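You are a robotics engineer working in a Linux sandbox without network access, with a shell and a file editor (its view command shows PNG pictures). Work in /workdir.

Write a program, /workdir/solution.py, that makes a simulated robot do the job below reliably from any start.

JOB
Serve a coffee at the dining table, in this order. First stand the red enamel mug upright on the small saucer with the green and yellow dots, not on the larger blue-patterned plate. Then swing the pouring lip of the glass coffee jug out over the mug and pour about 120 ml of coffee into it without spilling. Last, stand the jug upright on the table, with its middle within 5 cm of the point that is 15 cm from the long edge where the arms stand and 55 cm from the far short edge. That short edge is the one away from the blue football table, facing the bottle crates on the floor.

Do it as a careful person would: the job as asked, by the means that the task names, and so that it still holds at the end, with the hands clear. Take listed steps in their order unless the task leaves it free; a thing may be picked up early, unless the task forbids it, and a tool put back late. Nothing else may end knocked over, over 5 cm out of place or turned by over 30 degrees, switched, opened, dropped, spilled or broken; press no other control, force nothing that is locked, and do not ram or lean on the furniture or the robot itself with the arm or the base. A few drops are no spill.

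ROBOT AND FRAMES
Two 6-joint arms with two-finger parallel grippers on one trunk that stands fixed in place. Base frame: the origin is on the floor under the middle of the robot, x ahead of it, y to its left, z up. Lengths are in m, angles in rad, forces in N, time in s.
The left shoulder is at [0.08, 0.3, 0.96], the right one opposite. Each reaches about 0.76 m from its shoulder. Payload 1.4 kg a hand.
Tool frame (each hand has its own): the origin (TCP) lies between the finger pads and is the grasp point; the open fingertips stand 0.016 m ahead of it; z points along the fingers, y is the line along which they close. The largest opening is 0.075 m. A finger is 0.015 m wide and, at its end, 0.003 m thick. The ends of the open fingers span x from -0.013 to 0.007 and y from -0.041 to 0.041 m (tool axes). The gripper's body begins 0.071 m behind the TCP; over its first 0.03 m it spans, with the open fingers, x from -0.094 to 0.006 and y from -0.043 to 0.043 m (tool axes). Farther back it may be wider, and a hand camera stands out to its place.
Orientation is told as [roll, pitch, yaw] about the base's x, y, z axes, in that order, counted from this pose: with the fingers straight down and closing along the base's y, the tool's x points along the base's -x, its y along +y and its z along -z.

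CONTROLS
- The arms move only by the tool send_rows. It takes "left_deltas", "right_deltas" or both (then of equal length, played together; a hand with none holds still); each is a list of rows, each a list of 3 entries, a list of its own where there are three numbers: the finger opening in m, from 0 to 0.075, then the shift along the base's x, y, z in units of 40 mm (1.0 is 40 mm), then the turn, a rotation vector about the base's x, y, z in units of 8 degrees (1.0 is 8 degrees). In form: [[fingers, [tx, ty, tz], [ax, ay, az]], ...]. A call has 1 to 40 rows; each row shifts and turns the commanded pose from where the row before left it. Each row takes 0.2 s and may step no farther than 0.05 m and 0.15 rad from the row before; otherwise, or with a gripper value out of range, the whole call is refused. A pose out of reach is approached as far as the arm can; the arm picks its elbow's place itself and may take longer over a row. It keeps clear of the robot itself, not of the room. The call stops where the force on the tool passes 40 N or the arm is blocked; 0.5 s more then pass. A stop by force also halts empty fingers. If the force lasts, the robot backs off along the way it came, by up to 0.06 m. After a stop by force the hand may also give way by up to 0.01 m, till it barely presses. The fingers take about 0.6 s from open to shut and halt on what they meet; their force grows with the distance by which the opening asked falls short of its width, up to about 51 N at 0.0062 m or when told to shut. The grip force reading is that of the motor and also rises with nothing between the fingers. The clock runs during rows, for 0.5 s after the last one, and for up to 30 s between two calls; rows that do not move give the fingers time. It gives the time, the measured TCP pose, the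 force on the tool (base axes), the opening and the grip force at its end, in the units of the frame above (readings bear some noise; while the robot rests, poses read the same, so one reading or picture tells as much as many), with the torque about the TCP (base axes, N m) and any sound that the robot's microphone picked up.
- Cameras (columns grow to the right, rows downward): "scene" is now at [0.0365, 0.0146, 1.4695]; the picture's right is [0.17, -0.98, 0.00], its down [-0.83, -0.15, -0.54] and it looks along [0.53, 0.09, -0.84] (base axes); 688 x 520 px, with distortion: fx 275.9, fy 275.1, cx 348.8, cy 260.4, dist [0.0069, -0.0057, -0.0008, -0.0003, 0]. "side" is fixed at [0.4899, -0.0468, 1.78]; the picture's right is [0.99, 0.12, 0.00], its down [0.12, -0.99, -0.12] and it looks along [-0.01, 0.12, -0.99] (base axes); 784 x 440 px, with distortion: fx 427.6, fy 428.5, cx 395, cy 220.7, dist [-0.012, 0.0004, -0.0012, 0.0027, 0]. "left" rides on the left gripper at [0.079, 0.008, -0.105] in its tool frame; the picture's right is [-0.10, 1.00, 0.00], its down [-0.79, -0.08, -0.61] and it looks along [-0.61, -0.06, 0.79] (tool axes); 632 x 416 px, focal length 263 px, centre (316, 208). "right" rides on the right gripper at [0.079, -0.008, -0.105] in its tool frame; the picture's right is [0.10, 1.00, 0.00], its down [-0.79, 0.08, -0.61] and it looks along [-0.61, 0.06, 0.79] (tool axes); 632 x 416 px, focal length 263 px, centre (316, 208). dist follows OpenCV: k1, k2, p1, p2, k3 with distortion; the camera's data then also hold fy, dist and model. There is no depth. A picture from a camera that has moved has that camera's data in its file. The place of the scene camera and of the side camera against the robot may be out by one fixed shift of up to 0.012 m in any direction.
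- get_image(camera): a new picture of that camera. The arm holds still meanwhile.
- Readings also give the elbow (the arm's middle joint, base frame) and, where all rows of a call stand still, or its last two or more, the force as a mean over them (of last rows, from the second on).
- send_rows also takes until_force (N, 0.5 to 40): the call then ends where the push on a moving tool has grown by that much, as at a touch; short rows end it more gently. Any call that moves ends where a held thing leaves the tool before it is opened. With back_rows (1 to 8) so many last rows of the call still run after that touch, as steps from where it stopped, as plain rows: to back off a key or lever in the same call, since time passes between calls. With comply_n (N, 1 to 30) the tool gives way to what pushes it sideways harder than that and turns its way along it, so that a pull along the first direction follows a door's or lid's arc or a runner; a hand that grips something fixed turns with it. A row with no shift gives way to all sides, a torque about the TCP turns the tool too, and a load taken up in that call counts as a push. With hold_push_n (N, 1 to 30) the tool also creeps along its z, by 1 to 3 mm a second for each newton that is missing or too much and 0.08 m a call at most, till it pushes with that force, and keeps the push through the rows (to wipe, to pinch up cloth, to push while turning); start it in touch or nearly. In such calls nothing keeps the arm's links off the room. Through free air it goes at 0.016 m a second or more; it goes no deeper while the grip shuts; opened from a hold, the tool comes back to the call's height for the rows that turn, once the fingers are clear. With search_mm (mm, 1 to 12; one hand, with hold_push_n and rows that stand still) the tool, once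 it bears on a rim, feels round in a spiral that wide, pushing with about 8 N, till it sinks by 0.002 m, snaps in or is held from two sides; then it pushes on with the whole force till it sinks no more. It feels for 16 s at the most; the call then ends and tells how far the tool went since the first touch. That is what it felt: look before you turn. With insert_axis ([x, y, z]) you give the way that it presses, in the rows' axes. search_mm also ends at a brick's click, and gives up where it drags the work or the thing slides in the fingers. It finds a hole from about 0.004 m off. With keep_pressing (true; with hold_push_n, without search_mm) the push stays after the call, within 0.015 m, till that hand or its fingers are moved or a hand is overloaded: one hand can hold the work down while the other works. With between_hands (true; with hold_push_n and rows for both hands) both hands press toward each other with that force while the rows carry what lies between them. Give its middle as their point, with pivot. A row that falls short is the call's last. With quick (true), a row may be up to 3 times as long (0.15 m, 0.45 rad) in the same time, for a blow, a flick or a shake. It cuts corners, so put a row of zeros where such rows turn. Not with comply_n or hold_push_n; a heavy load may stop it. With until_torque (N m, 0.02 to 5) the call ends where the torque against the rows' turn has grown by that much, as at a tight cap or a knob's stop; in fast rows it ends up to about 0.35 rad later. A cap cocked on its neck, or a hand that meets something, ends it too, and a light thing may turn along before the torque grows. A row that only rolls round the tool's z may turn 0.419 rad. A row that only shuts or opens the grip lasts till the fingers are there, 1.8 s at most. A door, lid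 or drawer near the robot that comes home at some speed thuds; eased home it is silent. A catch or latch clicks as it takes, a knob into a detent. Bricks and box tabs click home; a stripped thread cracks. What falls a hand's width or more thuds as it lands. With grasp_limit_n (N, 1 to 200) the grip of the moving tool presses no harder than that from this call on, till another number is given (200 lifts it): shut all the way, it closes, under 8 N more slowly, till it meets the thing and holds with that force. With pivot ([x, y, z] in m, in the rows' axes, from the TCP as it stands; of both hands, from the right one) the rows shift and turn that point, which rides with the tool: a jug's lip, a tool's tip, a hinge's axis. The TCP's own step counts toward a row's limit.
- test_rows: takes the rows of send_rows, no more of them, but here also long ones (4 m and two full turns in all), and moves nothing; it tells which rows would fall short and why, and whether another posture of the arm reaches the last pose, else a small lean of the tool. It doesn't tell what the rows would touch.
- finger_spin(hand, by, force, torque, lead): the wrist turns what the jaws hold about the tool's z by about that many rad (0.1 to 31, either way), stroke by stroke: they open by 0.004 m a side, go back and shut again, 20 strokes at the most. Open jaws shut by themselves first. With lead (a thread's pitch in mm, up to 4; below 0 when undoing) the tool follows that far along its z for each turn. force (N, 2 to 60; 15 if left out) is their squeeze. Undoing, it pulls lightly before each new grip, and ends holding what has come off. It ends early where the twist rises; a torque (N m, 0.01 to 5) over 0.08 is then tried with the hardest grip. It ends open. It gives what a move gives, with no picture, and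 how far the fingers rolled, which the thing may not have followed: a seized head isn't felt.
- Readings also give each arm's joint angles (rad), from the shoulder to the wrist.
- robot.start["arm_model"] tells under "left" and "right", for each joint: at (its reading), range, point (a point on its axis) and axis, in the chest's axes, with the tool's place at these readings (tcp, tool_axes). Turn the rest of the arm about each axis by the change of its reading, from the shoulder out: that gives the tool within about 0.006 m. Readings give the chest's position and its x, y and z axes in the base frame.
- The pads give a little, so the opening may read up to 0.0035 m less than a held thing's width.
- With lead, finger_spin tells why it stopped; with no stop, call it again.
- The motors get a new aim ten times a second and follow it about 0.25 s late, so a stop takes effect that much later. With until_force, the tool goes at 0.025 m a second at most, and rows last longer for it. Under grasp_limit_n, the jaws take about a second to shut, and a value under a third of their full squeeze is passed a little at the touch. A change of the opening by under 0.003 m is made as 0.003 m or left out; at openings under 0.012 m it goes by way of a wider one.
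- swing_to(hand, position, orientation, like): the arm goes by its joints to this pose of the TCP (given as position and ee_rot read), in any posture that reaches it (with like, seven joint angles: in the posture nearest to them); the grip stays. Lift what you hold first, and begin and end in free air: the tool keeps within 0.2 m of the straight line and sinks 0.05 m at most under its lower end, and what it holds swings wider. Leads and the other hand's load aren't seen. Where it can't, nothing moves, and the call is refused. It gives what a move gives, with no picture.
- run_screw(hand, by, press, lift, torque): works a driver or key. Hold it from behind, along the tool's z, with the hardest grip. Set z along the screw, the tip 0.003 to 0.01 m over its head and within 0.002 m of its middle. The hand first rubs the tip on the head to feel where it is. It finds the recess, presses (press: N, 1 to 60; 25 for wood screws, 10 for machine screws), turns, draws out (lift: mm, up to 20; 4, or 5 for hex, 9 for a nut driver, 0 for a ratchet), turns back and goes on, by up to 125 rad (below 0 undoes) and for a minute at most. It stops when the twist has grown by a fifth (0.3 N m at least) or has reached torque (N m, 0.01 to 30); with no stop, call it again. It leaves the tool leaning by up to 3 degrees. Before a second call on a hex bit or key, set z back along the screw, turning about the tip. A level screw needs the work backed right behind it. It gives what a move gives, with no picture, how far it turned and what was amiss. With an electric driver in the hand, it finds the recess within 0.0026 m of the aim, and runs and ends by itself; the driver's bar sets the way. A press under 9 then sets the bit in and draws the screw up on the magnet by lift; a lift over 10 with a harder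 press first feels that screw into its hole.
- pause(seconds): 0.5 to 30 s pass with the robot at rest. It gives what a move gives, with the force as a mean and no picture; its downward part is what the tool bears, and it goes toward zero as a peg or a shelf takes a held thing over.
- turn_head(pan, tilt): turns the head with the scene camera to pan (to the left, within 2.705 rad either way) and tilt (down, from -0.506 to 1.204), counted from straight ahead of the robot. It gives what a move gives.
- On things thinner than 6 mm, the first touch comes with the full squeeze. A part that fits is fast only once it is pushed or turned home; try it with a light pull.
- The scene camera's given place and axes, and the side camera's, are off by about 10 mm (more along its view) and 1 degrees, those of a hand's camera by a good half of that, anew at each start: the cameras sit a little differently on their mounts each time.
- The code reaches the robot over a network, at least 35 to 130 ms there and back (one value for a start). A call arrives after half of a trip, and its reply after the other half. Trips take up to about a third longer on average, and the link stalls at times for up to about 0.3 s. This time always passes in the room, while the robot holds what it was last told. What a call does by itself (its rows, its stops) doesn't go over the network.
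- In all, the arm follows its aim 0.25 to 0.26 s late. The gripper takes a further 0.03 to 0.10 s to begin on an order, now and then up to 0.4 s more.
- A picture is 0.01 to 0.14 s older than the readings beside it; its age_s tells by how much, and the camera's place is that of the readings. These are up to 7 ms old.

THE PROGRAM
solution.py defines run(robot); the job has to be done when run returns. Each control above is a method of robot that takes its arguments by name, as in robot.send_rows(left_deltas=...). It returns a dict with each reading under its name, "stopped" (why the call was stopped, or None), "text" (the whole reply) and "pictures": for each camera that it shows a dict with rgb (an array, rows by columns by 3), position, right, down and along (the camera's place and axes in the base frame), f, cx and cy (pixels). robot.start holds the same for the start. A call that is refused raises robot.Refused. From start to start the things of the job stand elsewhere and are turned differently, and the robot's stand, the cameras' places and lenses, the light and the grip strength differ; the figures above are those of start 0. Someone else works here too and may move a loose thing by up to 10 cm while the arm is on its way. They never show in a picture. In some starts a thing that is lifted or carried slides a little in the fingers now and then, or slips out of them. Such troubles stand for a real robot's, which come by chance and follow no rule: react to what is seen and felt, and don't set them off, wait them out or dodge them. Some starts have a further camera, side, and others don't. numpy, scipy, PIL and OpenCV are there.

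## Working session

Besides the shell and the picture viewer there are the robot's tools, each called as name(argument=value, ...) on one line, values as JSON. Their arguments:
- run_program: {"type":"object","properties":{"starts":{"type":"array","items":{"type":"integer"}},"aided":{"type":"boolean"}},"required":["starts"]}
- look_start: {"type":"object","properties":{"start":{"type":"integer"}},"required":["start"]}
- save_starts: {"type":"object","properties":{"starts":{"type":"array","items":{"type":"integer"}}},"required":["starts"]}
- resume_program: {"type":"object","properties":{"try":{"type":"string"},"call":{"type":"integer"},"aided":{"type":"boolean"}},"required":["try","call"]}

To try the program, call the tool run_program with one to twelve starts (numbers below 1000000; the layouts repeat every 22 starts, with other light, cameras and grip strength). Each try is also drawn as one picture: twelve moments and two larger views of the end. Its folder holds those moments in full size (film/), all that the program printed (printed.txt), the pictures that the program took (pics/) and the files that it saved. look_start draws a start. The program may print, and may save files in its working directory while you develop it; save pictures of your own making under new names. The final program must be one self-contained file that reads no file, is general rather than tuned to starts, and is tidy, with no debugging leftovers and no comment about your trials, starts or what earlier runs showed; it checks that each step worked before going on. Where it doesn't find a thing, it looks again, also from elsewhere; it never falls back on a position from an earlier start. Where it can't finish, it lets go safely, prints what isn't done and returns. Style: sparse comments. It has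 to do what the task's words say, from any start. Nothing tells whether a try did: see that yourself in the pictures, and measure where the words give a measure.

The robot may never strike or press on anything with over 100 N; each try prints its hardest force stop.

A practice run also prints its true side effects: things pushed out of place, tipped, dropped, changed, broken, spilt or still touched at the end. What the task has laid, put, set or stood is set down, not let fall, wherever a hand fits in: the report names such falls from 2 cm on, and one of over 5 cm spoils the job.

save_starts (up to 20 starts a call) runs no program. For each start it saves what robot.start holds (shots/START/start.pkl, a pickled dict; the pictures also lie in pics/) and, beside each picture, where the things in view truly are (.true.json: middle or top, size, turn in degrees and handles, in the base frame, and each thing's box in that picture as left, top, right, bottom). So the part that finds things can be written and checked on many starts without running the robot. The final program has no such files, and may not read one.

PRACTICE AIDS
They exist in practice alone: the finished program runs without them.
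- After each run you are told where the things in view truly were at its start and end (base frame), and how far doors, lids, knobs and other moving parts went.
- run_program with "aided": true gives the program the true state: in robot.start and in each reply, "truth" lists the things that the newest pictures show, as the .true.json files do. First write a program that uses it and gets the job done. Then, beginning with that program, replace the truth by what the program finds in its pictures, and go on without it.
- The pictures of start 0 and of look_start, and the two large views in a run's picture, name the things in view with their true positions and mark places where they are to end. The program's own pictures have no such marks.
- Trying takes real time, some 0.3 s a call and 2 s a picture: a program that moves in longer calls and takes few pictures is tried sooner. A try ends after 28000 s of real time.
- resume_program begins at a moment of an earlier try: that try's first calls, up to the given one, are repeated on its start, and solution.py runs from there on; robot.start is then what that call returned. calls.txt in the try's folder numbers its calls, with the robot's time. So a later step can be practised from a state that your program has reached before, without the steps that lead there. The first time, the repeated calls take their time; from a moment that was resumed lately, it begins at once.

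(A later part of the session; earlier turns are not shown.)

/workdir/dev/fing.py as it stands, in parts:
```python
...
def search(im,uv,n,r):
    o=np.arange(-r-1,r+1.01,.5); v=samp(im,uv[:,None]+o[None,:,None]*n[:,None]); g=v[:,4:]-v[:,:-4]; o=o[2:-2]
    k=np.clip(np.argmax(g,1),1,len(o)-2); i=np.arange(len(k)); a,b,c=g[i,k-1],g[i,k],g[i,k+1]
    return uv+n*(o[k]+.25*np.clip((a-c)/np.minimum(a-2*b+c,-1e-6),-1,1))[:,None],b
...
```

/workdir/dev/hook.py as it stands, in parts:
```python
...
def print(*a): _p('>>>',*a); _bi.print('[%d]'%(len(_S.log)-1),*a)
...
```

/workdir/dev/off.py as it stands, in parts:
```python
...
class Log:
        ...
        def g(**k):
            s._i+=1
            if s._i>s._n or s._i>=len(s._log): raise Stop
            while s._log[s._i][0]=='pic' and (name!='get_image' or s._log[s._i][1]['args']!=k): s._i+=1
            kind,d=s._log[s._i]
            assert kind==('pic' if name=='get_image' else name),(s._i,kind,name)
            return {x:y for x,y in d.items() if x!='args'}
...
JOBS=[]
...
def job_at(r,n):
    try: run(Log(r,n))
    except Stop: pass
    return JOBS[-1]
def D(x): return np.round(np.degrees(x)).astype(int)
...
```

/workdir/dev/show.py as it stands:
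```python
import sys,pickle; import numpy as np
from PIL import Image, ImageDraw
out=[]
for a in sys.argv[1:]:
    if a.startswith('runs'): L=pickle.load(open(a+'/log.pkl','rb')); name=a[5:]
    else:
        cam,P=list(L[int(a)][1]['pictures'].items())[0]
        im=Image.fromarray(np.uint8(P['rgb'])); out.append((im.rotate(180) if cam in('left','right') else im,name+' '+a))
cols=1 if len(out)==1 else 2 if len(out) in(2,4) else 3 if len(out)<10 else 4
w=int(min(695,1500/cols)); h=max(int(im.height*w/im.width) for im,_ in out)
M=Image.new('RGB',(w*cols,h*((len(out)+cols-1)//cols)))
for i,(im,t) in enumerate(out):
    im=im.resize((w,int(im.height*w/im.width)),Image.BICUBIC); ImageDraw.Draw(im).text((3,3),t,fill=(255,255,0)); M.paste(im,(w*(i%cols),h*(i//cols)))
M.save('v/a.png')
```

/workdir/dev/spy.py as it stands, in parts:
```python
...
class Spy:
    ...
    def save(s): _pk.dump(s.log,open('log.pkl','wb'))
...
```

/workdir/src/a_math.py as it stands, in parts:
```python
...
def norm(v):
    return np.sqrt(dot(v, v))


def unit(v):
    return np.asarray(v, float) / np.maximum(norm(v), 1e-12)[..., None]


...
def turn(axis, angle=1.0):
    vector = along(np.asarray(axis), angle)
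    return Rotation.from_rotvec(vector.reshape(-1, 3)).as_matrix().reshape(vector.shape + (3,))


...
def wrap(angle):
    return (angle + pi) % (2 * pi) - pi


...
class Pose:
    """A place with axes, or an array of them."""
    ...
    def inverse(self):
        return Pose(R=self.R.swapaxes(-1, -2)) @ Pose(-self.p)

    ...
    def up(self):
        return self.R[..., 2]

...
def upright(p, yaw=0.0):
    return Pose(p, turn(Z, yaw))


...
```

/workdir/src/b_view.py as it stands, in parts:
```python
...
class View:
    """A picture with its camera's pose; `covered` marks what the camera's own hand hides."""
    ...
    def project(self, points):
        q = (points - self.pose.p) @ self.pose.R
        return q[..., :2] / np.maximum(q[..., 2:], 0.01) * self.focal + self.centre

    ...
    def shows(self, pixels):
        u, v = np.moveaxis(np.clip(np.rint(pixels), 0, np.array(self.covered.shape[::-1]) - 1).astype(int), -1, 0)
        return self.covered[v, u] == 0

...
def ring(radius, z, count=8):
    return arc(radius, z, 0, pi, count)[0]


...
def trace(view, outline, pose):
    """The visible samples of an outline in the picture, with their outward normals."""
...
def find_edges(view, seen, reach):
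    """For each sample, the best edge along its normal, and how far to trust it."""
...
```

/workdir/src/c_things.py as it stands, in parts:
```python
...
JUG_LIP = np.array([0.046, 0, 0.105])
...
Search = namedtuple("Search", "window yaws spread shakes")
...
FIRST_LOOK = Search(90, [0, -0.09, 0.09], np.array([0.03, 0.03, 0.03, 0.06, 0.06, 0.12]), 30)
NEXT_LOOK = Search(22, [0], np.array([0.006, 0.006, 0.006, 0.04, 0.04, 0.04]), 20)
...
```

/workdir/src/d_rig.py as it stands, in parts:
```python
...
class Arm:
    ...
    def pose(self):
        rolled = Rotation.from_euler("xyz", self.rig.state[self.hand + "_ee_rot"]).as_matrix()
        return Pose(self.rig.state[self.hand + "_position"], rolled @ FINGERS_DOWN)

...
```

```bash
cd /workdir; grep "dose\|lip\| ml \|plan\|depth" runs/074_start133/trace.txt | cut -c1-190 | tail -42; grep "dose\| ml " runs/074_start142/trace.txt | cut -c1-190
```

```text
[13 10s] survey mug(0.515 0.261 0.760 y66 t0) saucer(0.540 0.089 0.760 y0 t0) jug(0.552 -0.091 0.760 y90 t0) goal [ 0.61  -0.217] depth 36.2
[46 65s] survey mug(0.540 0.085 0.768 y0 t0) saucer(0.540 0.090 0.760 y0 t0) jug(0.548 -0.090 0.760 y90 t0) goal [ 0.61  -0.217] depth 40.1
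[46 65s] plan right cost 2.2 az 60 dip 0
[67 104s] survey mug(0.540 0.085 0.768 y0 t0) saucer(0.540 0.090 0.760 y0 t0) jug(0.686 -0.278 0.760 y15 t0) goal [ 0.61  -0.217] depth 40.3
[67 104s] plan right cost 2.7 az 60 dip 0
[86 142s]   ml 0.0
[86 142s]   lip q0.45 [-10  15 135] tilt 26.1 guess 24.2 true [ -1 -10 116] tilt 26
[88 147s]   ml 0.0
[88 147s]   lip q0.40 [ -9 -10  77] tilt 48.2 guess 45.5 true [ -2 -29  60] tilt 45
[90 149s]   ml 0.0
[90 149s]   lip q0.40 [ -5 -15  61] tilt 50.1 guess 48.7 true [  1 -27  48] tilt 45
[92 152s]   ml 0.0
[92 152s]   lip q0.46 [ -1 -11  62] tilt 49.6 guess 49.6 true [  5 -23  49] tilt 45
[92 152s] dose 75.0 had 0.0 onset 59.6 rest 49.4 felt 43.7 seen 49.6 true 45 w 0.0155 gap 34 az 60 slack 0.18
[94 157s]   ml 30.1
[94 157s]   lip q0.44 [  0 -11  50] tilt 49.1 guess 51.1 true [  4 -20  39] tilt 46
[96 160s]   ml 29.3
[96 160s]   lip q0.44 [ -1 -11  55] tilt 50.7 guess 54.4 true [  2 -24  41] tilt 51
[96 160s] dose 75.0 had 29.3 onset 66.8 rest 54.8 felt 50.5 seen 50.7 true 51 w 0.0155 gap 46 az 60 slack 0.18
[98 166s]   ml 97.1
[98 166s]   lip q0.46 [-2 -4 64] tilt 49.7 guess 49.9 true [  1 -17  49] tilt 51
[100 169s]   ml 97.9
[100 169s]   lip q0.52 [-4 -8 62] tilt 55.0 guess 55.3 true [  0 -21  47] tilt 56
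[102 171s]   ml 97.1
[102 171s]   lip q0.49 [-4 -8 53] tilt 56.2 guess 55.5 true [  1 -21  38] tilt 56
[102 171s] dose 23.0 had 97.1 onset 73.9 rest 61.9 felt 55.7 seen 56.2 true 56 w 0.0152 gap 26 az 60 slack 0.18
[104 176s]   ml 108.8
[104 176s]   lip q0.43 [-4 -8 42] tilt 57.3 guess 57.0 true [  0 -19  28] tilt 57
[106 178s]   ml 111.3
[106 178s]   lip q0.47 [ -5 -12  43] tilt 59.0 guess 59.7 true [ -1 -22  30] tilt 60
[108 180s]   ml 110.5
[108 180s]   lip q0.50 [-3 -9 50] tilt 58.7 guess 58.8 true [  1 -18  39] tilt 59
[108 180s] dose 10.0 had 110.5 onset 76.1 rest 64.1 felt 58.7 seen 58.7 true 59 w 0.0152 gap 33 az 60 slack 0.18
[110 185s]   ml 118.0
[117 212s] survey mug(0.542 0.086 0.768 y0 t0) saucer(0.539 0.090 0.760 y0 t0) jug(0.679 -0.168 0.760 y30 t0) goal [ 0.61  -0.217] depth 25.3
[138 249s] survey mug(0.542 0.086 0.768 y0 t0) saucer(0.539 0.090 0.760 y0 t0) jug(0.622 -0.199 0.760 y24 t0) goal [ 0.61  -0.217] depth 25.7
[138 249s] >>> END cpu 44 ml [0, 29, 97, 110] 118
[100 177s]   ml 0.0
[102 182s]   ml 0.0
[102 182s] dose 75.0 had 0.0 onset 59.0 rest 45.6 felt 46.0 seen 41.5 true 43 w 0.0149 gap 37 az 60 slack 0.23
[104 188s]   ml 54.4
[106 190s]   ml 54.4
[108 193s]   ml 56.1
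[108 193s] dose 64.0 had 56.1 onset 66.2 rest 54.2 felt 54.7 seen 51.4 true 52 w 0.0149 gap 32 az 60 slack 0.12
[110 198s]   ml 111.3
[112 201s]   ml 112.2
[119 231s] >>> END cpu 40 ml [0, 56] 112
```

```bash
cd /workdir; cat dev/vs.py | head -40; python3 dev/show.py runs/074_start144 75 77 94 96
```

```text
# vs.py run call... : replays with the run's own code and draws guess (left) and fit (right) of each see at these calls
import sys,os; os.environ['OLD']=sys.argv[1]
exec(open('dev/off.py').read())
from PIL import Image, ImageDraw
calls=list(map(int,sys.argv[2:])); ims=[]
def draw(view,outline,pose,centre,label):
    c=view.project(centre); n=int(min(420,0.26*view.focal[0]/norm(centre-view.pose.p))); k=560/n; u0,v0=int(c[0]-n/2),int(c[1]-n/2)
    im=Image.fromarray(np.uint8(np.clip(255*(view.rgb/255)**0.8,0,255))).crop((u0,v0,u0+n,v0+n)).resize((560,560),Image.BICUBIC); d=ImageDraw.Draw(im)
    s=trace(view,outline,pose)
    if len(s.points):
        e,w=find_edges(view,s,2)
        for p,nn,t in zip(s.pixels,s.normals,w):
            q=(p+0.5-[u0,v0])*k; d.ellipse([q[0]-1.5,q[1]-1.5,q[0]+1.5,q[1]+1.5],fill=(0,255,0) if t>0.5 else (255,0,255))
    im=im.rotate(180) if view.rgb.shape[1]==632 else im; ImageDraw.Draw(im).text((3,3),label,fill=(255,255,0)); return im
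_f=fit_near
def fit_near(v,o,g,s):
    f=_f(v,o,g,s); i=JOBS[-1].rig.robot._i
    if i in calls: ims.extend([draw(v,o,g,g(CENTRE),'%d guess'%i),draw(v,o,f.pose or g,g(CENTRE),'q%.2f'%f.quality)])
    return f
job_at(sys.argv[1],max(calls))
M=Image.new('RGB',(1120,560*len(ims)//2))
for i,im in enumerate(ims): M.paste(im,(560*(i%2),560*(i//2)))
M.save('v/a.png')
```

View /workdir/v/a.png

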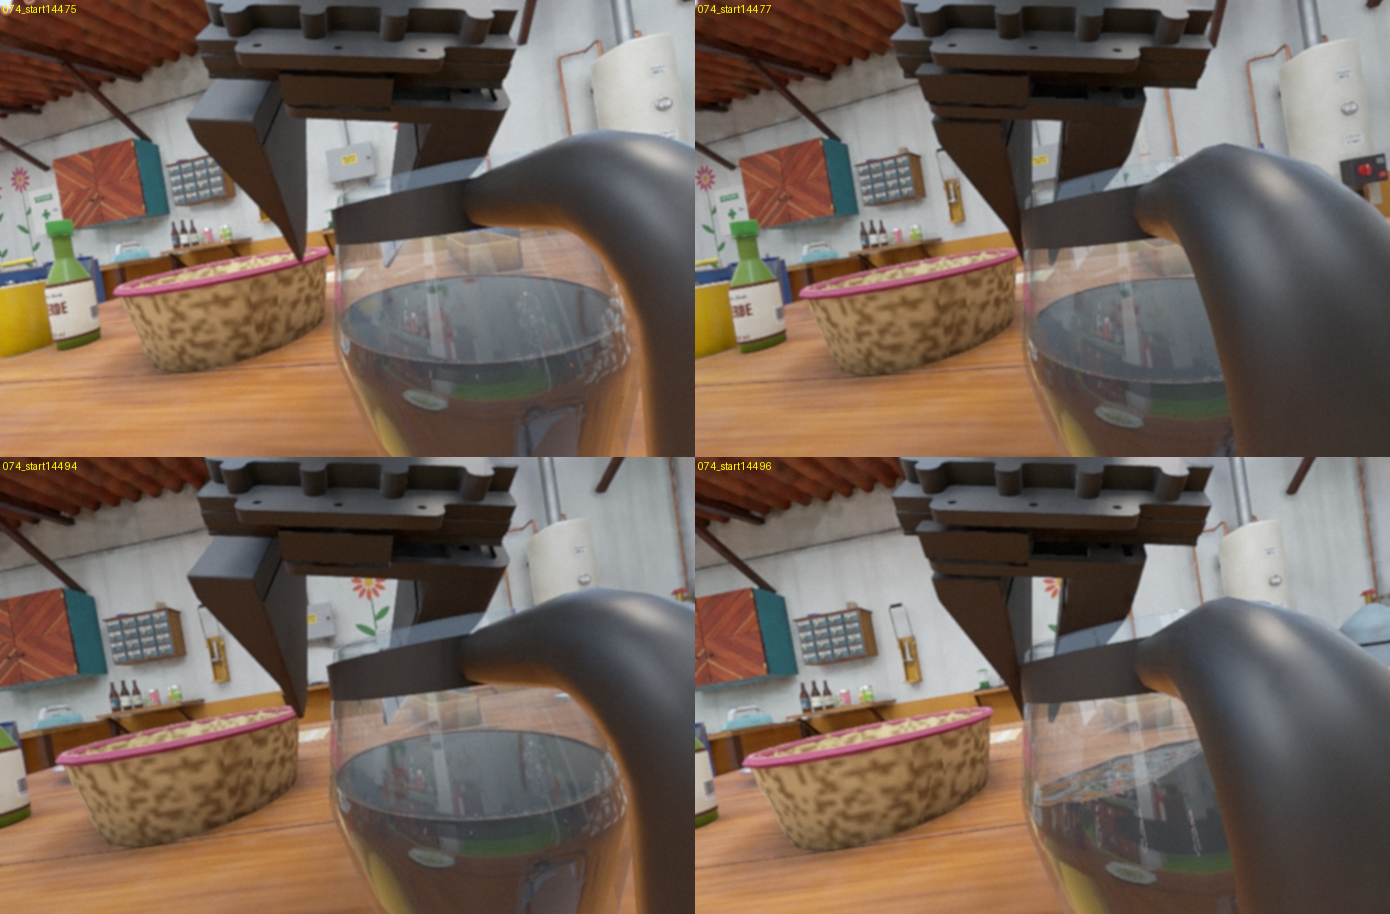

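```bash
cd /workdir; cat > /tmp/t.py <<'EOF'
import os,sys
exec(open('dev/off.py').read())
_f=fit_near
def fit_near(v,o,g,s):
    f=_f(v,o,g,s); r=JOBS[-1].rig.robot; i=r._i
    if s is NEXT_LOOK and sys._getframe(2).f_code.co_name=='take' and r._log[i-1][1]['args'].get('right_deltas',r._log[i-1][1]['args'].get('left_deltas'))[0][0]==0:
        nm=sys._getframe(2).f_locals['thing'].name
        T=lambda k:[t['yaw'] for t in r._log[k][1].get('truth',[]) if t['name'].endswith(nm)] or [np.nan]
        out=[]
        for sp in (0.04,0.08,0.12):
            s2=s._replace(spread=np.r_[s.spread[:5],sp],yaws=[0] if sp<0.1 else [0,-0.12,0.12]); h=_f(v,o,g,s2)
            out.append('q%.2f y%3d %s'%(h.quality,D(wrap(h.pose.yaw-g.yaw)),np.round(1000*(h.pose.p-g.p)).astype(int)))
        print(i,nm,'true turn',T(i)[0]-T(i-2)[0],*out,sep=' | ')
    return f
for r in sys.argv[1:]:
    print(r); job_at('runs/'+r,1000)
EOF
python3 /tmp/t.py 074_start144 074_start142 074_start139 074_start133 073_start130 2>&1 | cut -c1-170
```

```text
074_start144
29 | mug | true turn | -9.0 | q0.32 y  2 [-4 -4  1] | q0.34 y -4 [-4 -3  0] | q0.35 y -5 [-5 -4  2]
56 | jug | true turn | 4.0 | q0.51 y  3 [-1  0  0] | q0.53 y  3 [0 0 0] | q0.52 y  3 [-2 -1  0]
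the right arm stopped: stopped in row 12 (right hand): the held thing left the tool; the commanded pose is now the measured one
77 | jug | true turn | -9.0 | q0.19 y  0 [-6 -2  0] | q0.27 y -8 [-4 -1  0] | q0.29 y -8 [-4 -1  0]
the jug is not where it was expected
96 | jug | true turn | -8.0 | q0.22 y -2 [-4  5 -1] | q0.26 y -4 [ 0  7 -1] | q0.26 y -9 [-3 -4  1]
the jug is not where it was expected
115 | jug | true turn | 8.0 | q0.31 y  0 [-7  1  1] | q0.31 y  8 [-7  1  2] | q0.34 y  8 [-7  1  2]
136 | jug | true turn | 1.0 | q0.42 y  0 [ 0 -2  1] | q0.42 y  0 [ 0 -2  1] | q0.42 y  0 [ 0 -2  1]
172 | jug | true turn | -6.0 | q0.54 y -2 [-2  7  0] | q0.57 y -5 [-3  3  0] | q0.59 y -6 [-3  3  0]
192 | jug | true turn | 1.0 | q0.43 y  0 [-1 -1  1] | q0.43 y  0 [-1 -1  1] | q0.43 y  0 [-1 -1  1]
the right arm stopped: stopped in row 10 (right hand): the held thing left the tool; the commanded pose is now the measured one
212 | jug | true turn | -1.0 | q0.43 y -1 [-1 -1  4] | q0.44 y -1 [-1 -1  2] | q0.43 y  0 [0 0 0]
074_start142
27 | mug | true turn | 4.0 | q0.50 y  0 [-3 -1  1] | q0.51 y -1 [-3 -1  1] | q0.51 y -3 [-3 -1  1]
58 | jug | true turn | -5.0 | q0.52 y -4 [-4 -1  1] | q0.56 y -4 [-4 -1  1] | q0.57 y -5 [-4 -1  1]
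76 | jug | true turn | -5.0 | q0.55 y -5 [-4  0  0] | q0.60 y -6 [-4  0  0] | q0.61 y -5 [-4  0  0]
the right arm stopped: stopped in row 13 (right hand): the held thing left the tool; the commanded pose is now the measured one
96 | jug | true turn | 0.0 | q0.48 y -2 [3 2 2] | q0.49 y -2 [4 2 2] | q0.50 y -2 [4 3 2]
074_start139
28 | mug | true turn | -4.0 | q0.41 y -1 [-1 -2  1] | q0.42 y -1 [-1 -2  1] | q0.44 y -4 [-1 -2  1]
56 | jug | true turn | 5.0 | q0.53 y  1 [-5  1  1] | q0.53 y  2 [-5  1  1] | q0.56 y  5 [-5  1  0]
76 | jug | true turn | 2.0 | q0.52 y  2 [-3  0  0] | q0.52 y  2 [-4  0  1] | q0.53 y  2 [-4  0  0]
118 | jug | true turn | 0.0 | q0.46 y  0 [0 0 0] | q0.47 y  0 [0 0 0] | q0.46 y -1 [0 0 0]
074_start133
28 | mug | true turn | -7.0 | q0.52 y  0 [-3 -3  0] | q0.53 y  1 [-3 -3  0] | q0.53 y  2 [-3 -3  0]
62 | jug | true turn | -8.0 | q0.48 y  0 [ 0 -9 -1] | q0.48 y -7 [ 0 -4  0] | q0.53 y -7 [-1 -4  0]
82 | jug | true turn | 0.0 | q0.43 y  0 [ 4 -2  1] | q0.44 y  1 [1 0 2] | q0.43 y  1 [ 4 -1  0]
133 | jug | true turn | -8.0 | q0.55 y  0 [-5  3  0] | q0.56 y -7 [-5  3  0] | q0.58 y -7 [-5  3  0]
073_start130
26 | mug | true turn | -7.0 | q0.51 y  0 [-3  3  0] | q0.52 y  0 [-3  3  0] | q0.52 y  0 [-3  3  0]
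52 | jug | true turn | 5.0 | q0.49 y -1 [-3 -3  1] | q0.49 y -2 [-3 -3  1] | q0.49 y -2 [-3 -3  1]
73 | jug | true turn | -6.0 | q0.38 y  1 [-4 -1 -1] | q0.45 y -6 [-4 -1  0] | q0.47 y -6 [-4 -1  0]
90 | jug | true turn | 2.0 | q0.46 y  2 [-2 -3  2] | q0.47 y  2 [-3 -4  2] | q0.48 y  2 [-3 -4  2]
the load has slipped in the right hand
111 | jug | true turn | 1.0 | q0.49 y  1 [ 0 -1  1] | q0.50 y  1 [ 0 -2  1] | q0.49 y  1 [ 0 -1  1]
```

```bash
cd /workdir; python3 dev/vs.py runs/074_start133 92 104
```

```text
(no output)
```

View /workdir/v/a.png

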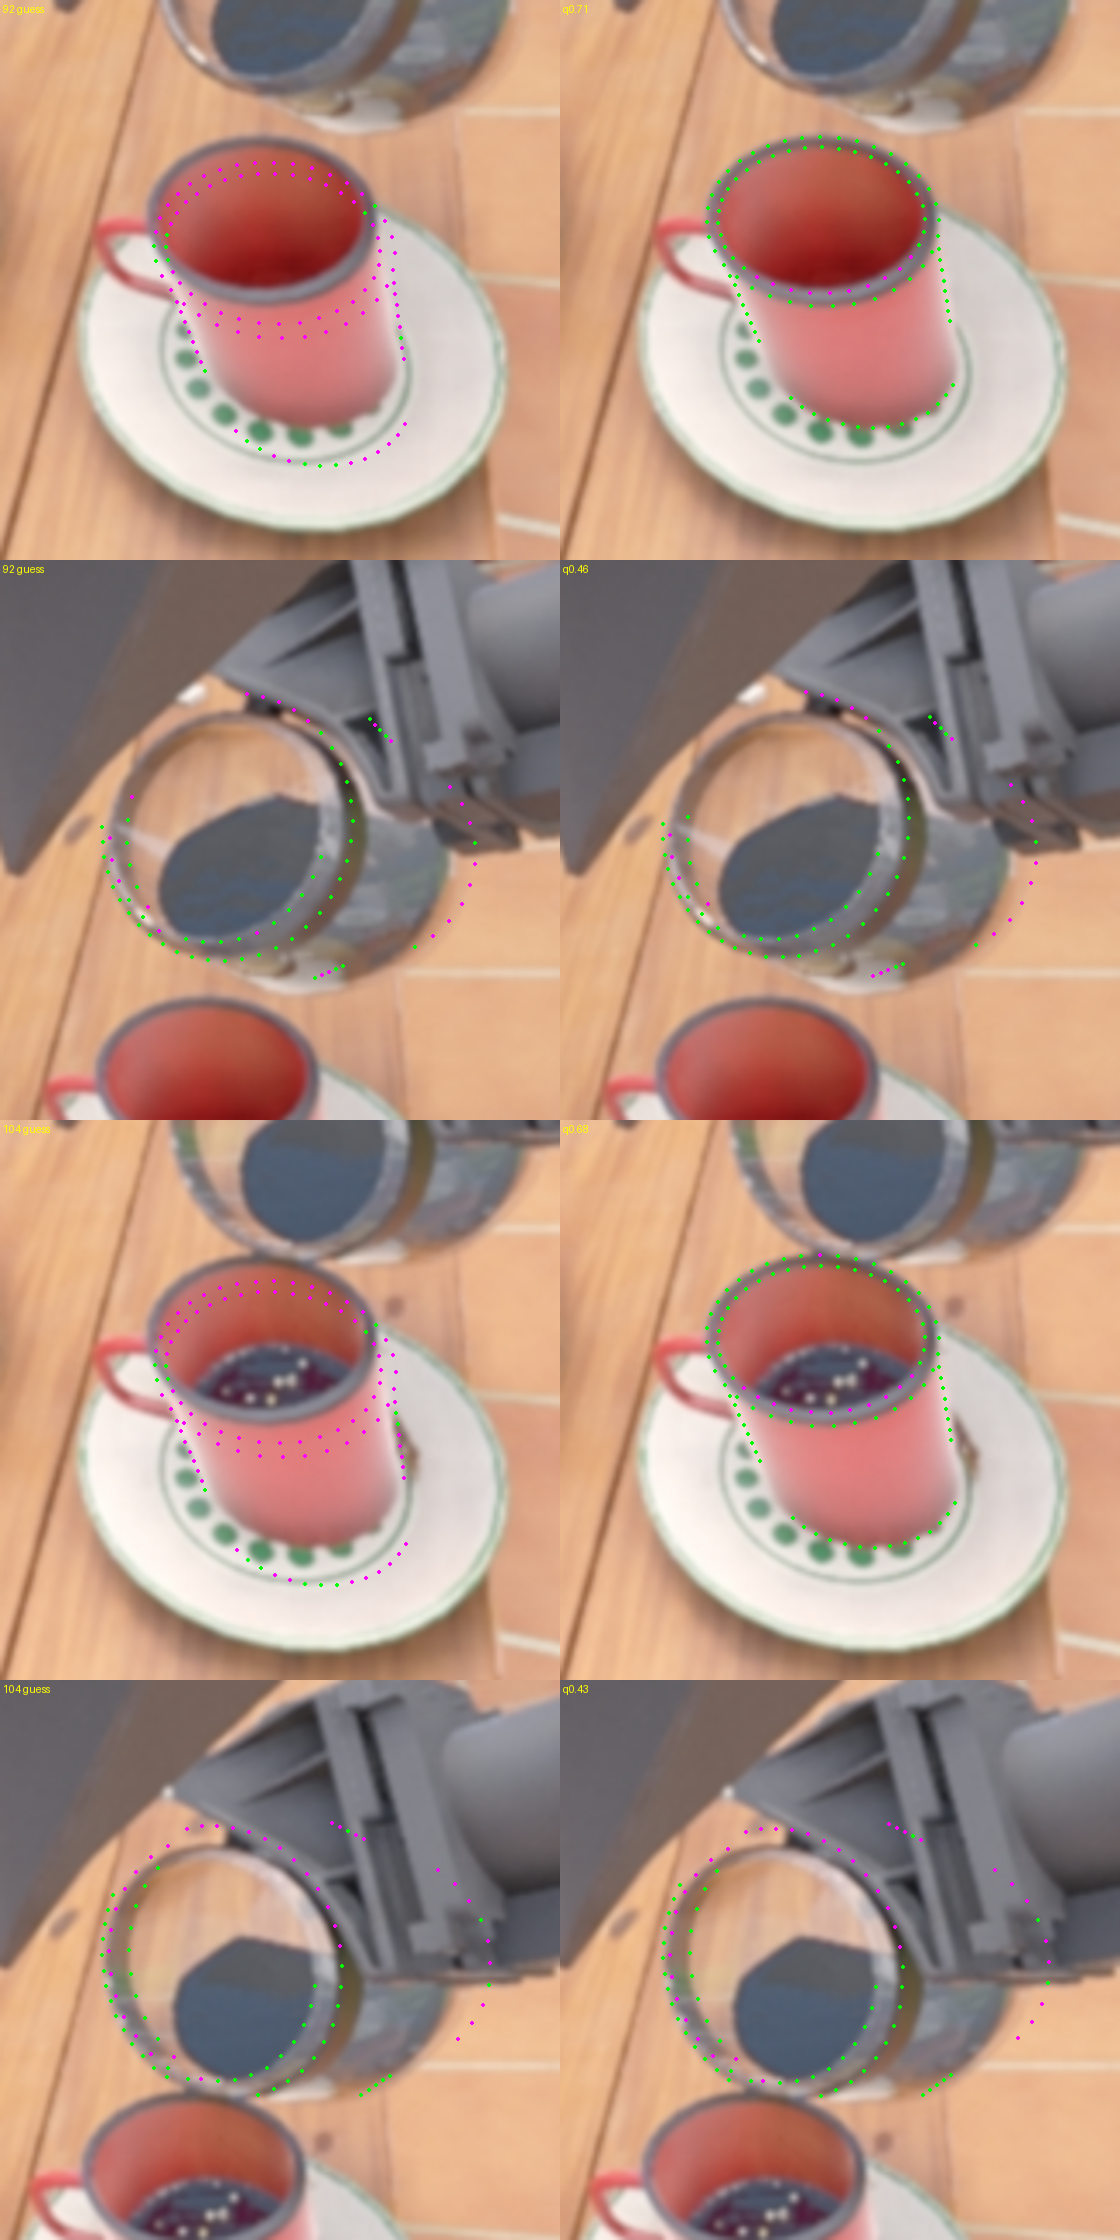

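```bash
cd /workdir; ls dev; cat > dev/t_liperr.py <<'EOF'
import re,glob,sys,numpy as np
rows=[]
for f in sorted(sum((glob.glob('runs/%s_*/trace.txt'%a) for a in sys.argv[1:]),[])):
    last=None;out=[]
    for l in open(f):
        m=re.search(r'lip q([\d.]+) \[(.*?)\] tilt ([\d.]+).*true \[(.*?)\] tilt (\d+)',l)
        if m: last=(float(m[1]),np.array(m[2].split(),int),np.array(m[4].split(),int),float(m[3])-int(m[5]))
        if '] dose' in l and last: out.append(last)
    if out:
        e=np.array([o[1]-o[2] for o in out]); rows.append((np.linalg.norm(e,axis=1).max(),f.split('/')[1],min(o[0] for o in out),e[np.linalg.norm(e,axis=1).argmax()],max(np.hypot(*o[2][:2]) for o in out),out[0][3]))
rows.sort(key=lambda r:-r[0])
print(len(rows),'median err %.1f'%np.median([r[0] for r in rows]))
for r in rows[:14]: print('%.0f'%r[0],r[1],'q%.2f'%r[2],r[3],'true radial %.0f'%r[4],'tilt err %.0f'%r[5])
EOF
python3 dev/t_liperr.py 06? 07?
```

```text
base.py
c_handle.py
c_takes.py
c_ways.py
collect.py
data.py
digest.py
e1.py
e10.py
e11.py
e12.py
e13.py
e14.py
e15.py
e16.py
e17.py
e18.py
e2.py
e3.py
e4.py
e5.py
e6.py
e7.py
e8.py
e9.py
feas.py
feas2.py
feas3.py
feas4.py
feas5.py
feas6.py
feas7.py
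fing.py
firstdose.py
fits.py
hook.py
kinx.py
layouts.json
levels.pkl
lib.py
logt.py
mont.py
mounts.pkl
mounts1.txt
mounts2.pkl
off.py
pourlib.py
replay.py
replay.txt
res.py
rp.sh
shape.py
show.py
spots.py
spy.py
sub.py
t_33.py
t_askew.py
t_askew2.py
t_bias.py
t_dose.py
t_fill.py
t_flow.py
t_goal.py
t_grip.py
t_handle.py
t_handle2.py
t_handle3.py
t_handle4.py
t_j4.py
t_j6.py
t_j6b.py
t_job.py
t_level.py
t_lip.py
t_lip2.py
t_lip3.py
t_lip4.py
t_lip5.py
t_lip6.py
t_lip7.py
t_lip8.py
t_margin.py
t_margin2.py
t_mask.py
t_meet.py
t_ml.py
t_ml2.py
t_mount.py
t_on.py
t_plan.py
t_put.py
t_put2.py
t_reach.py
t_rel.py
t_right.py
t_room.py
t_scene.py
t_seatw.py
t_see.py
t_slip.py
t_slip2.py
t_slips.py
t_stand.py
t_tab.py
t_takes.py
t_tilt.py
t_tw.py
t_ways.py
t_wedge.py
topple.py
try13.sh
vs.py
wv.py
zoom.py
111 median err 5.7
23 067_start81 q0.45 [-10  16  14] true radial 29 tilt err 0
20 074_start133 q0.44 [-5 13 15] true radial 24 tilt err 5
14 061_start42 q0.62 [-7 -8 -9] true radial 5 tilt err 3
12 064_start63 q0.58 [-5 -8 -7] true radial 6 tilt err 2
11 072_start114 q0.54 [-3 -7  8] true radial 10 tilt err -3
10 074_start137 q0.57 [ 0 -3 10] true radial 11 tilt err -2
10 067_start83 q0.62 [7 4 6] true radial 14 tilt err -1
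9 065_start73 q0.52 [-1 -8 -5] true radial 6 tilt err -2
9 069_start97 q0.60 [ 0 -3  9] true radial 10 tilt err -1
9 073_start122 q0.47 [-2  6  7] true radial 19 tilt err -1
9 073_start127 q0.54 [7 2 6] true radial 18 tilt err -1
9 073_start129 q0.60 [7 0 5] true radial 13 tilt err -3
9 074_start135 q0.60 [7 0 5] true radial 12 tilt err -3
9 074_start141 q0.63 [-3 -4  7] true radial 11 tilt err -1
```

```bash
cd /workdir; cat > dev/c_lips.py <<'EOF'
# collects every look at the jug's mouth with the true lip, replaying each run with its own code
import sys,os,pickle,io,contextlib
r=sys.argv[1]; os.environ['OLD']=r
exec(open('dev/off.py').read())
OUT=[]; _f=fit_near
def fit_near(v,o,g,s):
    f=_f(v,o,g,s)
    if o is jug_mouth:
        j=JOBS[-1]; rb=j.rig.robot; T={}
        for k in range(rb._i+1):
            for t in rb._log[k][1].get('truth',[]) or []: T[t['name']]=t
        t,m=T['coffee jug'],T['enamel mug']
        tj=Pose(t['centre'],turn(Z,rad(t['yaw']+90))@turn(Y,rad(t['tilt'])))@Pose([0.0275,0,-0.0525])
        tm=upright([*m['centre'][:2],m['foot_top_z'][0]],rad(m['yaw']))@Pose([-0.0185,0,0])
        tj=tj+(j.mug.pose.p-tm.p); L=sys._getframe(2).f_locals
        OUT.append(dict(run=r[5:],i=rb._i,rgb=v.rgb.astype(np.float16),covered=v.covered,focal=v.focal,centre=v.centre,vp=(v.pose.p,v.pose.R),g=(g.p,g.R),first=s is FIRST_LOOK,fit=(f.pose.p,f.pose.R) if f.pose else None,q=f.quality,true=(tj.p,tj.R),felt=(L['felt'].p,L['felt'].R),mug=j.mug.pose.p))
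    return f
with contextlib.redirect_stdout(io.StringIO()): job_at(r,1000)
os.makedirs('/tmp/lips',exist_ok=True); pickle.dump(OUT,open('/tmp/lips/%s.pkl'%r[5:],'wb'))
EOF
df -h /tmp | tail -1; time (ls -d runs/067_* runs/069_* runs/07[1-4]_* | xargs -P2 -n1 timeout 200 python3 dev/c_lips.py 2>&1 | tail -5); ls /tmp/lips | wc -l
```

```text
/dev/vda        252G   16G   66G  20% /
Still running in the background as job /tmp/bash_jobs.1000/4204286c1fd0 (pid 16341).
```

```bash
cd /workdir; ls /tmp/lips | wc -l; ls -d runs/067_* runs/069_* runs/07[1-4]_* | wc -l; cat /tmp/bash_jobs.1000/4204286c1fd0/rc /tmp/bash_jobs.1000/4204286c1fd0/stdout /tmp/bash_jobs.1000/4204286c1fd0/stderr 2>&1 | tail; ps aux | grep c_lips | head
```

```text
72
72
0
/dev/vda        252G   16G   66G  20% /
72

real	24m51.198s
user	45m49.620s
sys	1m33.809s
agent    17080  0.0  0.0   4320  2592 ?        S    15:16   0:00 grep c_lips
```

```bash
cd /workdir; cat > dev/liplib.py <<'EOF'
import sys,pickle,glob,time
exec(''.join(open(f).read() for f in sorted(glob.glob('src/[a-c]_*.py'))))
np.set_printoptions(precision=3,suppress=True,linewidth=200)
def lowest_of_rim(jug): return jug(JUG_LIP * Z) + JUG_LIP[0] * unit(jug.up[2] * jug.up - Z)
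def load(f):
    out=[]
    for d in pickle.load(open(f,'rb')):
        v=View.__new__(View); v.rgb=d['rgb'].astype(np.float32); v.covered=d['covered']; v.focal=d['focal']; v.centre=d['centre']; v.pose=Pose(*d['vp'])
        d=dict(d,view=v); del d['rgb']
        for k in ('g','fit','true','felt'): d[k]=d[k] and Pose(*d[k])
        out.append(d)
    return out
def mm(v): return np.round(v*1000).astype(int)
def err(p,d): return lowest_of_rim(p)-d['true'](JUG_LIP)
EOF
cat > /tmp/t.py <<'EOF'
exec(open('dev/liplib.py').read())
for n in sys.argv[1:]:
  for d in load('/tmp/lips/%s.pkl'%n):
    v=d['view']; eye=d['true'].inverse(v.pose.p)-0.1*Z
    t=fit_near(v,jug_mouth,d['true'],NEXT_LOOK)
    a=fit_near(v,jug_mouth,d['felt'],FIRST_LOOK)
    print(n,d['i'],'off axis %d dist %.2f'%(np.degrees(np.arccos(unit(eye)[2])),norm(eye)),'fit q%.2f'%d['q'],mm(err(d['fit'],d)),'| from truth q%.2f'%t.quality,mm(err(t.pose,d)),'| from felt q%.2f'%a.quality,mm(err(a.pose,d)),'| felt',mm(err(d['felt'],d)))
EOF
python3 /tmp/t.py 074_start133 067_start81 074_start134
```

```text
074_start133 86 off axis 44 dist 0.37 fit q0.45 [-9 25 19] | from truth q0.40 [-1  2  4] | from felt q0.45 [-9 25 19] | felt [ 0  3 10]
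074_start133 88 off axis 34 dist 0.40 fit q0.40 [-8 19 17] | from truth q0.49 [-3 -1  1] | from felt q0.53 [-4  8  9] | felt [ 5  2 10]
074_start133 90 off axis 34 dist 0.41 fit q0.40 [-6 12 13] | from truth q0.54 [-2 -3  0] | from felt q0.56 [-2 -4 -1] | felt [5 2 9]
074_start133 92 off axis 34 dist 0.41 fit q0.46 [-6 12 14] | from truth q0.52 [-3 -3  0] | from felt q0.55 [-3 -5 -1] | felt [ 4  4 10]
074_start133 94 off axis 34 dist 0.41 fit q0.44 [-5 10 11] | from truth q0.50 [-2  2  4] | from felt q0.53 [-2  2  5] | felt [ 5  2 10]
074_start133 96 off axis 34 dist 0.41 fit q0.44 [-4 13 15] | from truth q0.50 [-2 -1  1] | from felt q0.51 [-2 -6 -3] | felt [4 5 9]
074_start133 98 off axis 34 dist 0.40 fit q0.46 [-4 12 15] | from truth q0.47 [-2 -6 -3] | from felt q0.51 [-3  6  9] | felt [ 5  3 10]
074_start133 100 off axis 35 dist 0.40 fit q0.52 [-4 13 15] | from truth q0.45 [-2 -3  0] | from felt q0.51 [-4 10 13] | felt [5 3 9]
074_start133 102 off axis 35 dist 0.40 fit q0.49 [-5 13 15] | from truth q0.49 [-2 -1  1] | from felt q0.51 [-3  7  9] | felt [4 4 9]
074_start133 104 off axis 35 dist 0.40 fit q0.43 [-4 11 14] | from truth q0.49 [-1 -4 -2] | from felt q0.51 [-1 -7 -3] | felt [6 3 9]
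074_start133 106 off axis 36 dist 0.40 fit q0.47 [-3 10 13] | from truth q0.48 [-2 -4 -1] | from felt q0.51 [-1 -5 -3] | felt [ 5  4 10]
074_start133 108 off axis 36 dist 0.40 fit q0.50 [-4  9 11] | from truth q0.48 [-2  2  4] | from felt q0.50 [-3  6  8] | felt [4 5 9]
067_start81 79 off axis 47 dist 0.37 fit q0.49 [-17  30  22] | from truth q0.42 [-3 -1  3] | from felt q0.49 [-17  30  22] | felt [-8  0  6]
067_start81 106 off axis 47 dist 0.37 fit q0.54 [-13  25  19] | from truth q0.43 [-4  0  4] | from felt q0.54 [-13  25  19] | felt [-5  1  6]
067_start81 108 off axis 38 dist 0.40 fit q0.46 [-12  20  17] | from truth q0.44 [-6  1  3] | from felt q0.51 [-5 -3 -1] | felt [-4 -1  5]
067_start81 110 off axis 37 dist 0.40 fit q0.45 [-9 17 14] | from truth q0.46 [-4  2  2] | from felt q0.51 [-3 -5 -4] | felt [-3 -2  3]
067_start81 112 off axis 37 dist 0.41 fit q0.40 [-10  15  13] | from truth q0.43 [-4  1  0] | from felt q0.47 [-4 -6 -5] | felt [-5  0  4]
067_start81 114 off axis 37 dist 0.40 fit q0.45 [-8 11 10] | from truth q0.47 [-4  0  0] | from felt q0.53 [-4 -1 -1] | felt [-6  1  3]
067_start81 116 off axis 37 dist 0.40 fit q0.48 [-6  4  4] | from truth q0.49 [-4 -1  0] | from felt q0.53 [-5  0  1] | felt [-7  2  4]
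067_start81 118 off axis 36 dist 0.39 fit q0.47 [-2 -2 -1] | from truth q0.46 [-2 -2 -1] | from felt q0.50 [-3  5  6] | felt [-5  1  4]
067_start81 120 off axis 35 dist 0.38 fit q0.48 [-3 -1  1] | from truth q0.46 [-3  0  2] | from felt q0.52 [-3  3  5] | felt [-5  1  5]
074_start134 80 off axis 43 dist 0.38 fit q0.55 [ 1 -7  0] | from truth q0.53 [ 1 -7  0] | from felt q0.55 [ 1 -7  0] | felt [-7  7  3]
074_start134 82 off axis 20 dist 0.38 fit q0.63 [ 0 -1  2] | from truth q0.63 [0 0 3] | from felt q0.68 [0 0 3] | felt [-5  9 -4]
074_start134 84 off axis 19 dist 0.38 fit q0.68 [ 1 -1  2] | from truth q0.64 [ 1 -1  2] | from felt q0.68 [ 1 -2  2] | felt [-5  8 -5]
074_start134 86 off axis 20 dist 0.38 fit q0.68 [1 0 3] | from truth q0.65 [ 1 -1  1] | from felt q0.68 [2 1 3] | felt [-4  6 -5]
074_start134 88 off axis 18 dist 0.39 fit q0.65 [3 1 4] | from truth q0.62 [ 0 -4 -2] | from felt q0.64 [ 0 -4 -3] | felt [-4  6 -8]
074_start134 90 off axis 18 dist 0.39 fit q0.66 [3 2 5] | from truth q0.62 [-1 -5 -2] | from felt q0.63 [-1 -5 -2] | felt [-4  6 -8]
```

```bash
cd /workdir; cat >> dev/liplib.py <<'EOF'
from PIL import Image, ImageDraw
def draw(view,outline,pose,centre,label,S=520):
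    c=view.project(centre); n=int(min(420,0.2*view.focal[0]/norm(centre-view.pose.p))); k=S/n; u0,v0=int(c[0]-n/2),int(c[1]-n/2)
    im=Image.fromarray(np.uint8(np.clip(255*(view.rgb/255)**0.9,0,255))).crop((u0,v0,u0+n,v0+n)).resize((S,S),Image.BICUBIC); d=ImageDraw.Draw(im)
    s=trace(view,outline,pose) if pose else None
    if s and len(s.points):
        e,w=find_edges(view,s,2)
        for p,nn,t in zip(s.pixels,s.normals,w):
            q=(p+0.5-[u0,v0])*k; d.ellipse([q[0]-1.5,q[1]-1.5,q[0]+1.5,q[1]+1.5],fill=(0,255,0) if t>0.5 else (255,0,255))
    im=im.rotate(180); ImageDraw.Draw(im).text((3,3),label,fill=(255,255,0)); return im
def sheet(ims,cols):
    S=ims[0].size[0]; M=Image.new('RGB',(S*cols,S*((len(ims)-1)//cols+1)))
    for i,im in enumerate(ims): M.paste(im,(S*(i%cols),S*(i//cols)))
    M.save('v/a.png')
EOF
cat > /tmp/t.py <<'EOF'
exec(open('dev/liplib.py').read())
ims=[]
for n,k in (('074_start133',0),('067_start81',1),('067_start81',3)):
    d=load('/tmp/lips/%s.pkl'%n)[k]; v=d['view']; c=d['true'](0.07*Z)
    t=fit_near(v,jug_mouth,d['true'],NEXT_LOOK)
    ims+=[draw(v,jug_mouth,None,c,n),draw(v,jug_mouth,t.pose,c,'from truth %.2f'%t.quality),draw(v,jug_mouth,d['fit'],c,'used %.2f'%d['q'])]
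sheet(ims,3)
EOF
python3 /tmp/t.py
```

```text
(no output)
```

View /workdir/v/a.png

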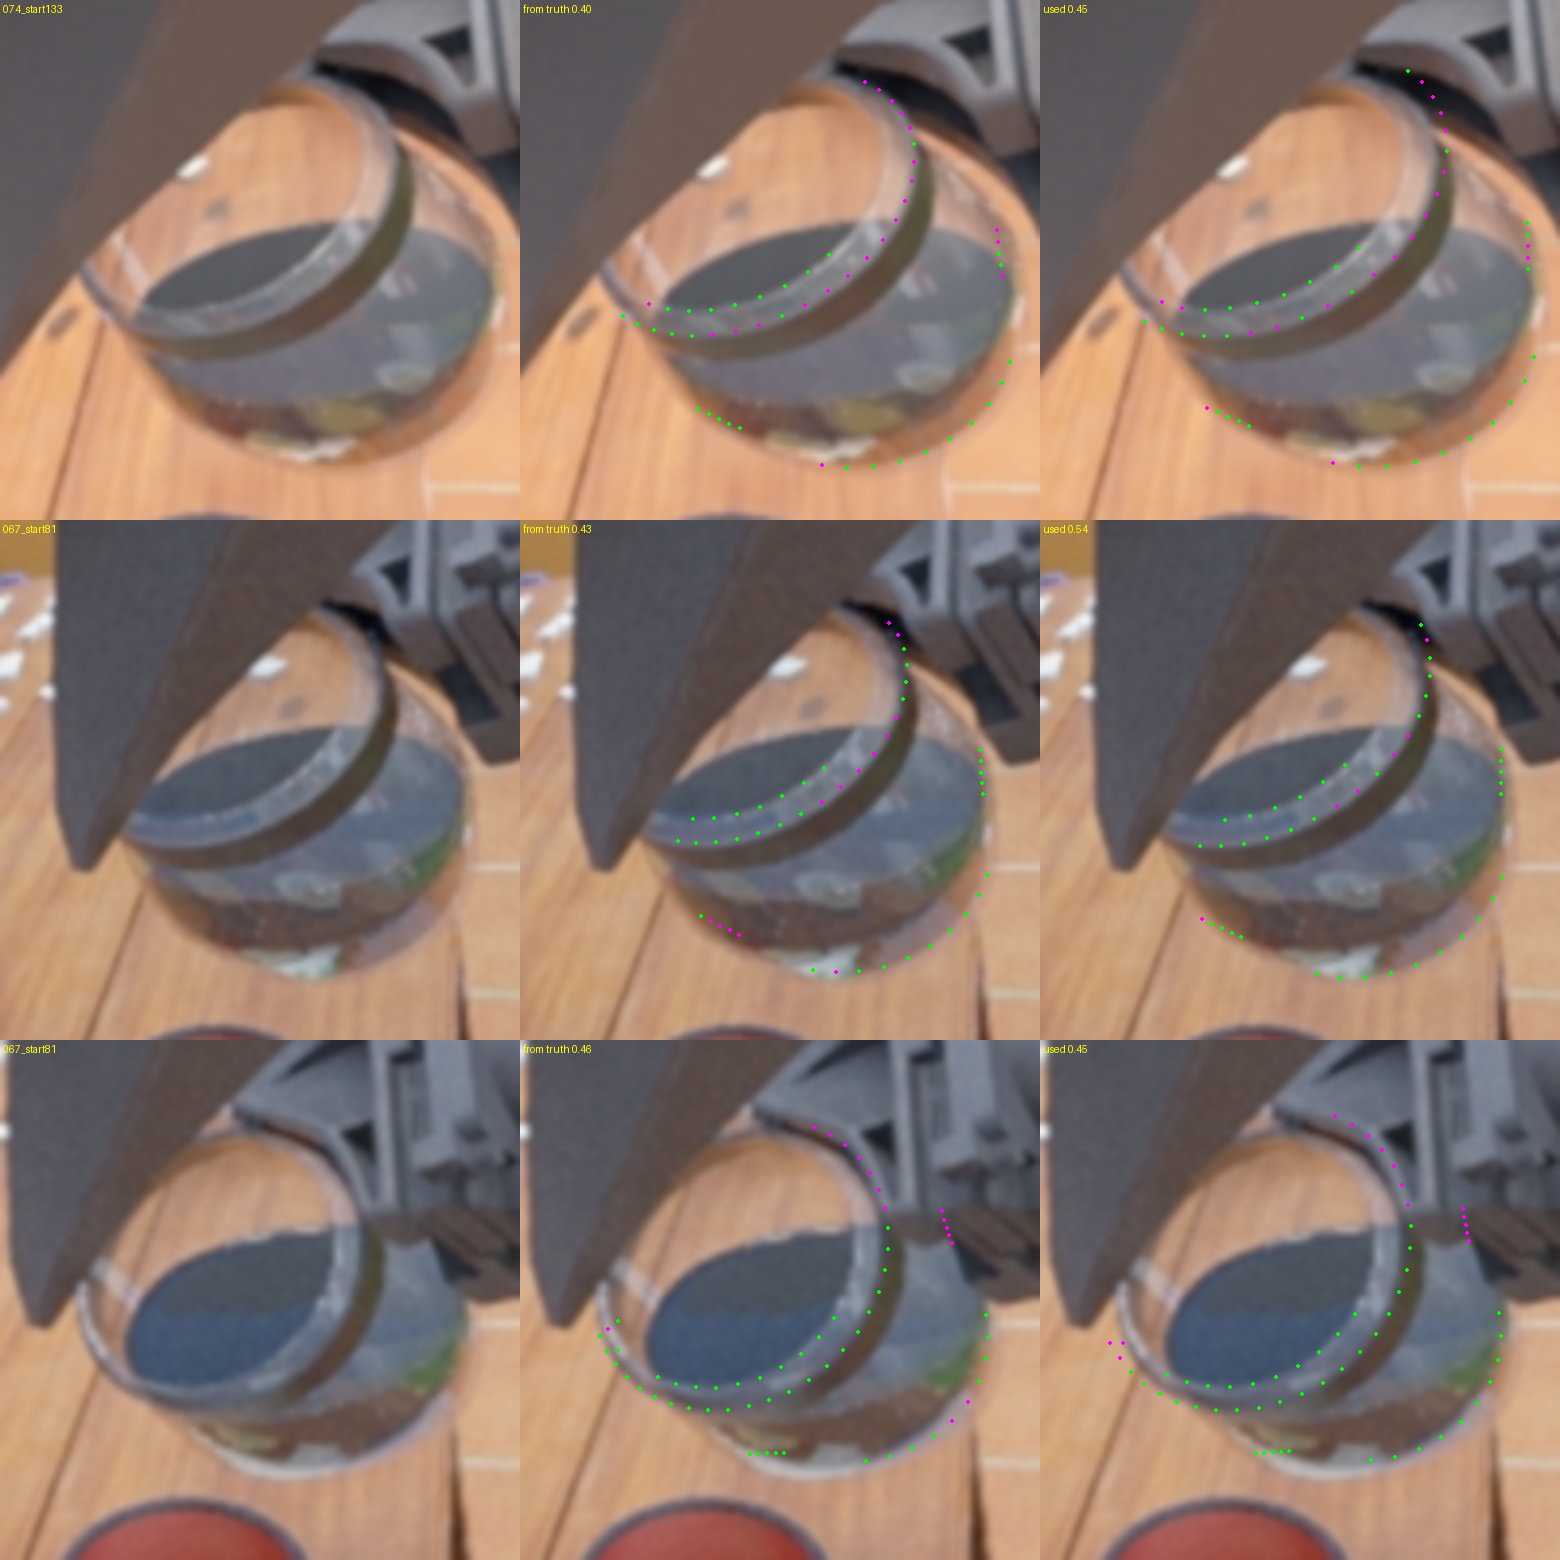

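```bash
cd /workdir; cat > dev/t_lipS.py <<'EOF'
exec(open('dev/liplib.py').read())
part=int(sys.argv[1]); R=[]
WIDE=Search(50,[0],np.array([0.015,0.015,0.015,0.06,0.06,0.12]),30)
for f in sorted(glob.glob('/tmp/lips/*.pkl'))[part::2]:
    for d in load(f):
        if not d['fit']: continue
        v=d['view']; a=fit_near(v,jug_mouth,d['felt'],FIRST_LOOK); b=fit_near(v,jug_mouth,d['felt'],WIDE)
        if not a.pose or not b.pose: continue
        shown=v.shows(v.project(d['true'](ring(0.05,0.1,24)))).mean()
        R.append(dict(run=d['run'],i=d['i'],first=d['first'],shown=shown,sight=unit(d['true'](JUG_LIP)-v.pose.p),felt=err(d['felt'],d),e=[err(p,d) for p in (d['fit'],a.pose,b.pose)],q=[d['q'],a.quality,b.quality]))
pickle.dump(R,open('/tmp/lipS%d.pkl'%part,'wb'))
EOF
(timeout 560 python3 dev/t_lipS.py 0 & timeout 560 python3 dev/t_lipS.py 1; wait); ls -la /tmp/lipS*
```

```text
-rw-r--r-- 1 agent agent 83212 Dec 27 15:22 /tmp/lipS0.pkl
-rw-r--r-- 1 agent agent 85533 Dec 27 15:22 /tmp/lipS1.pkl
```

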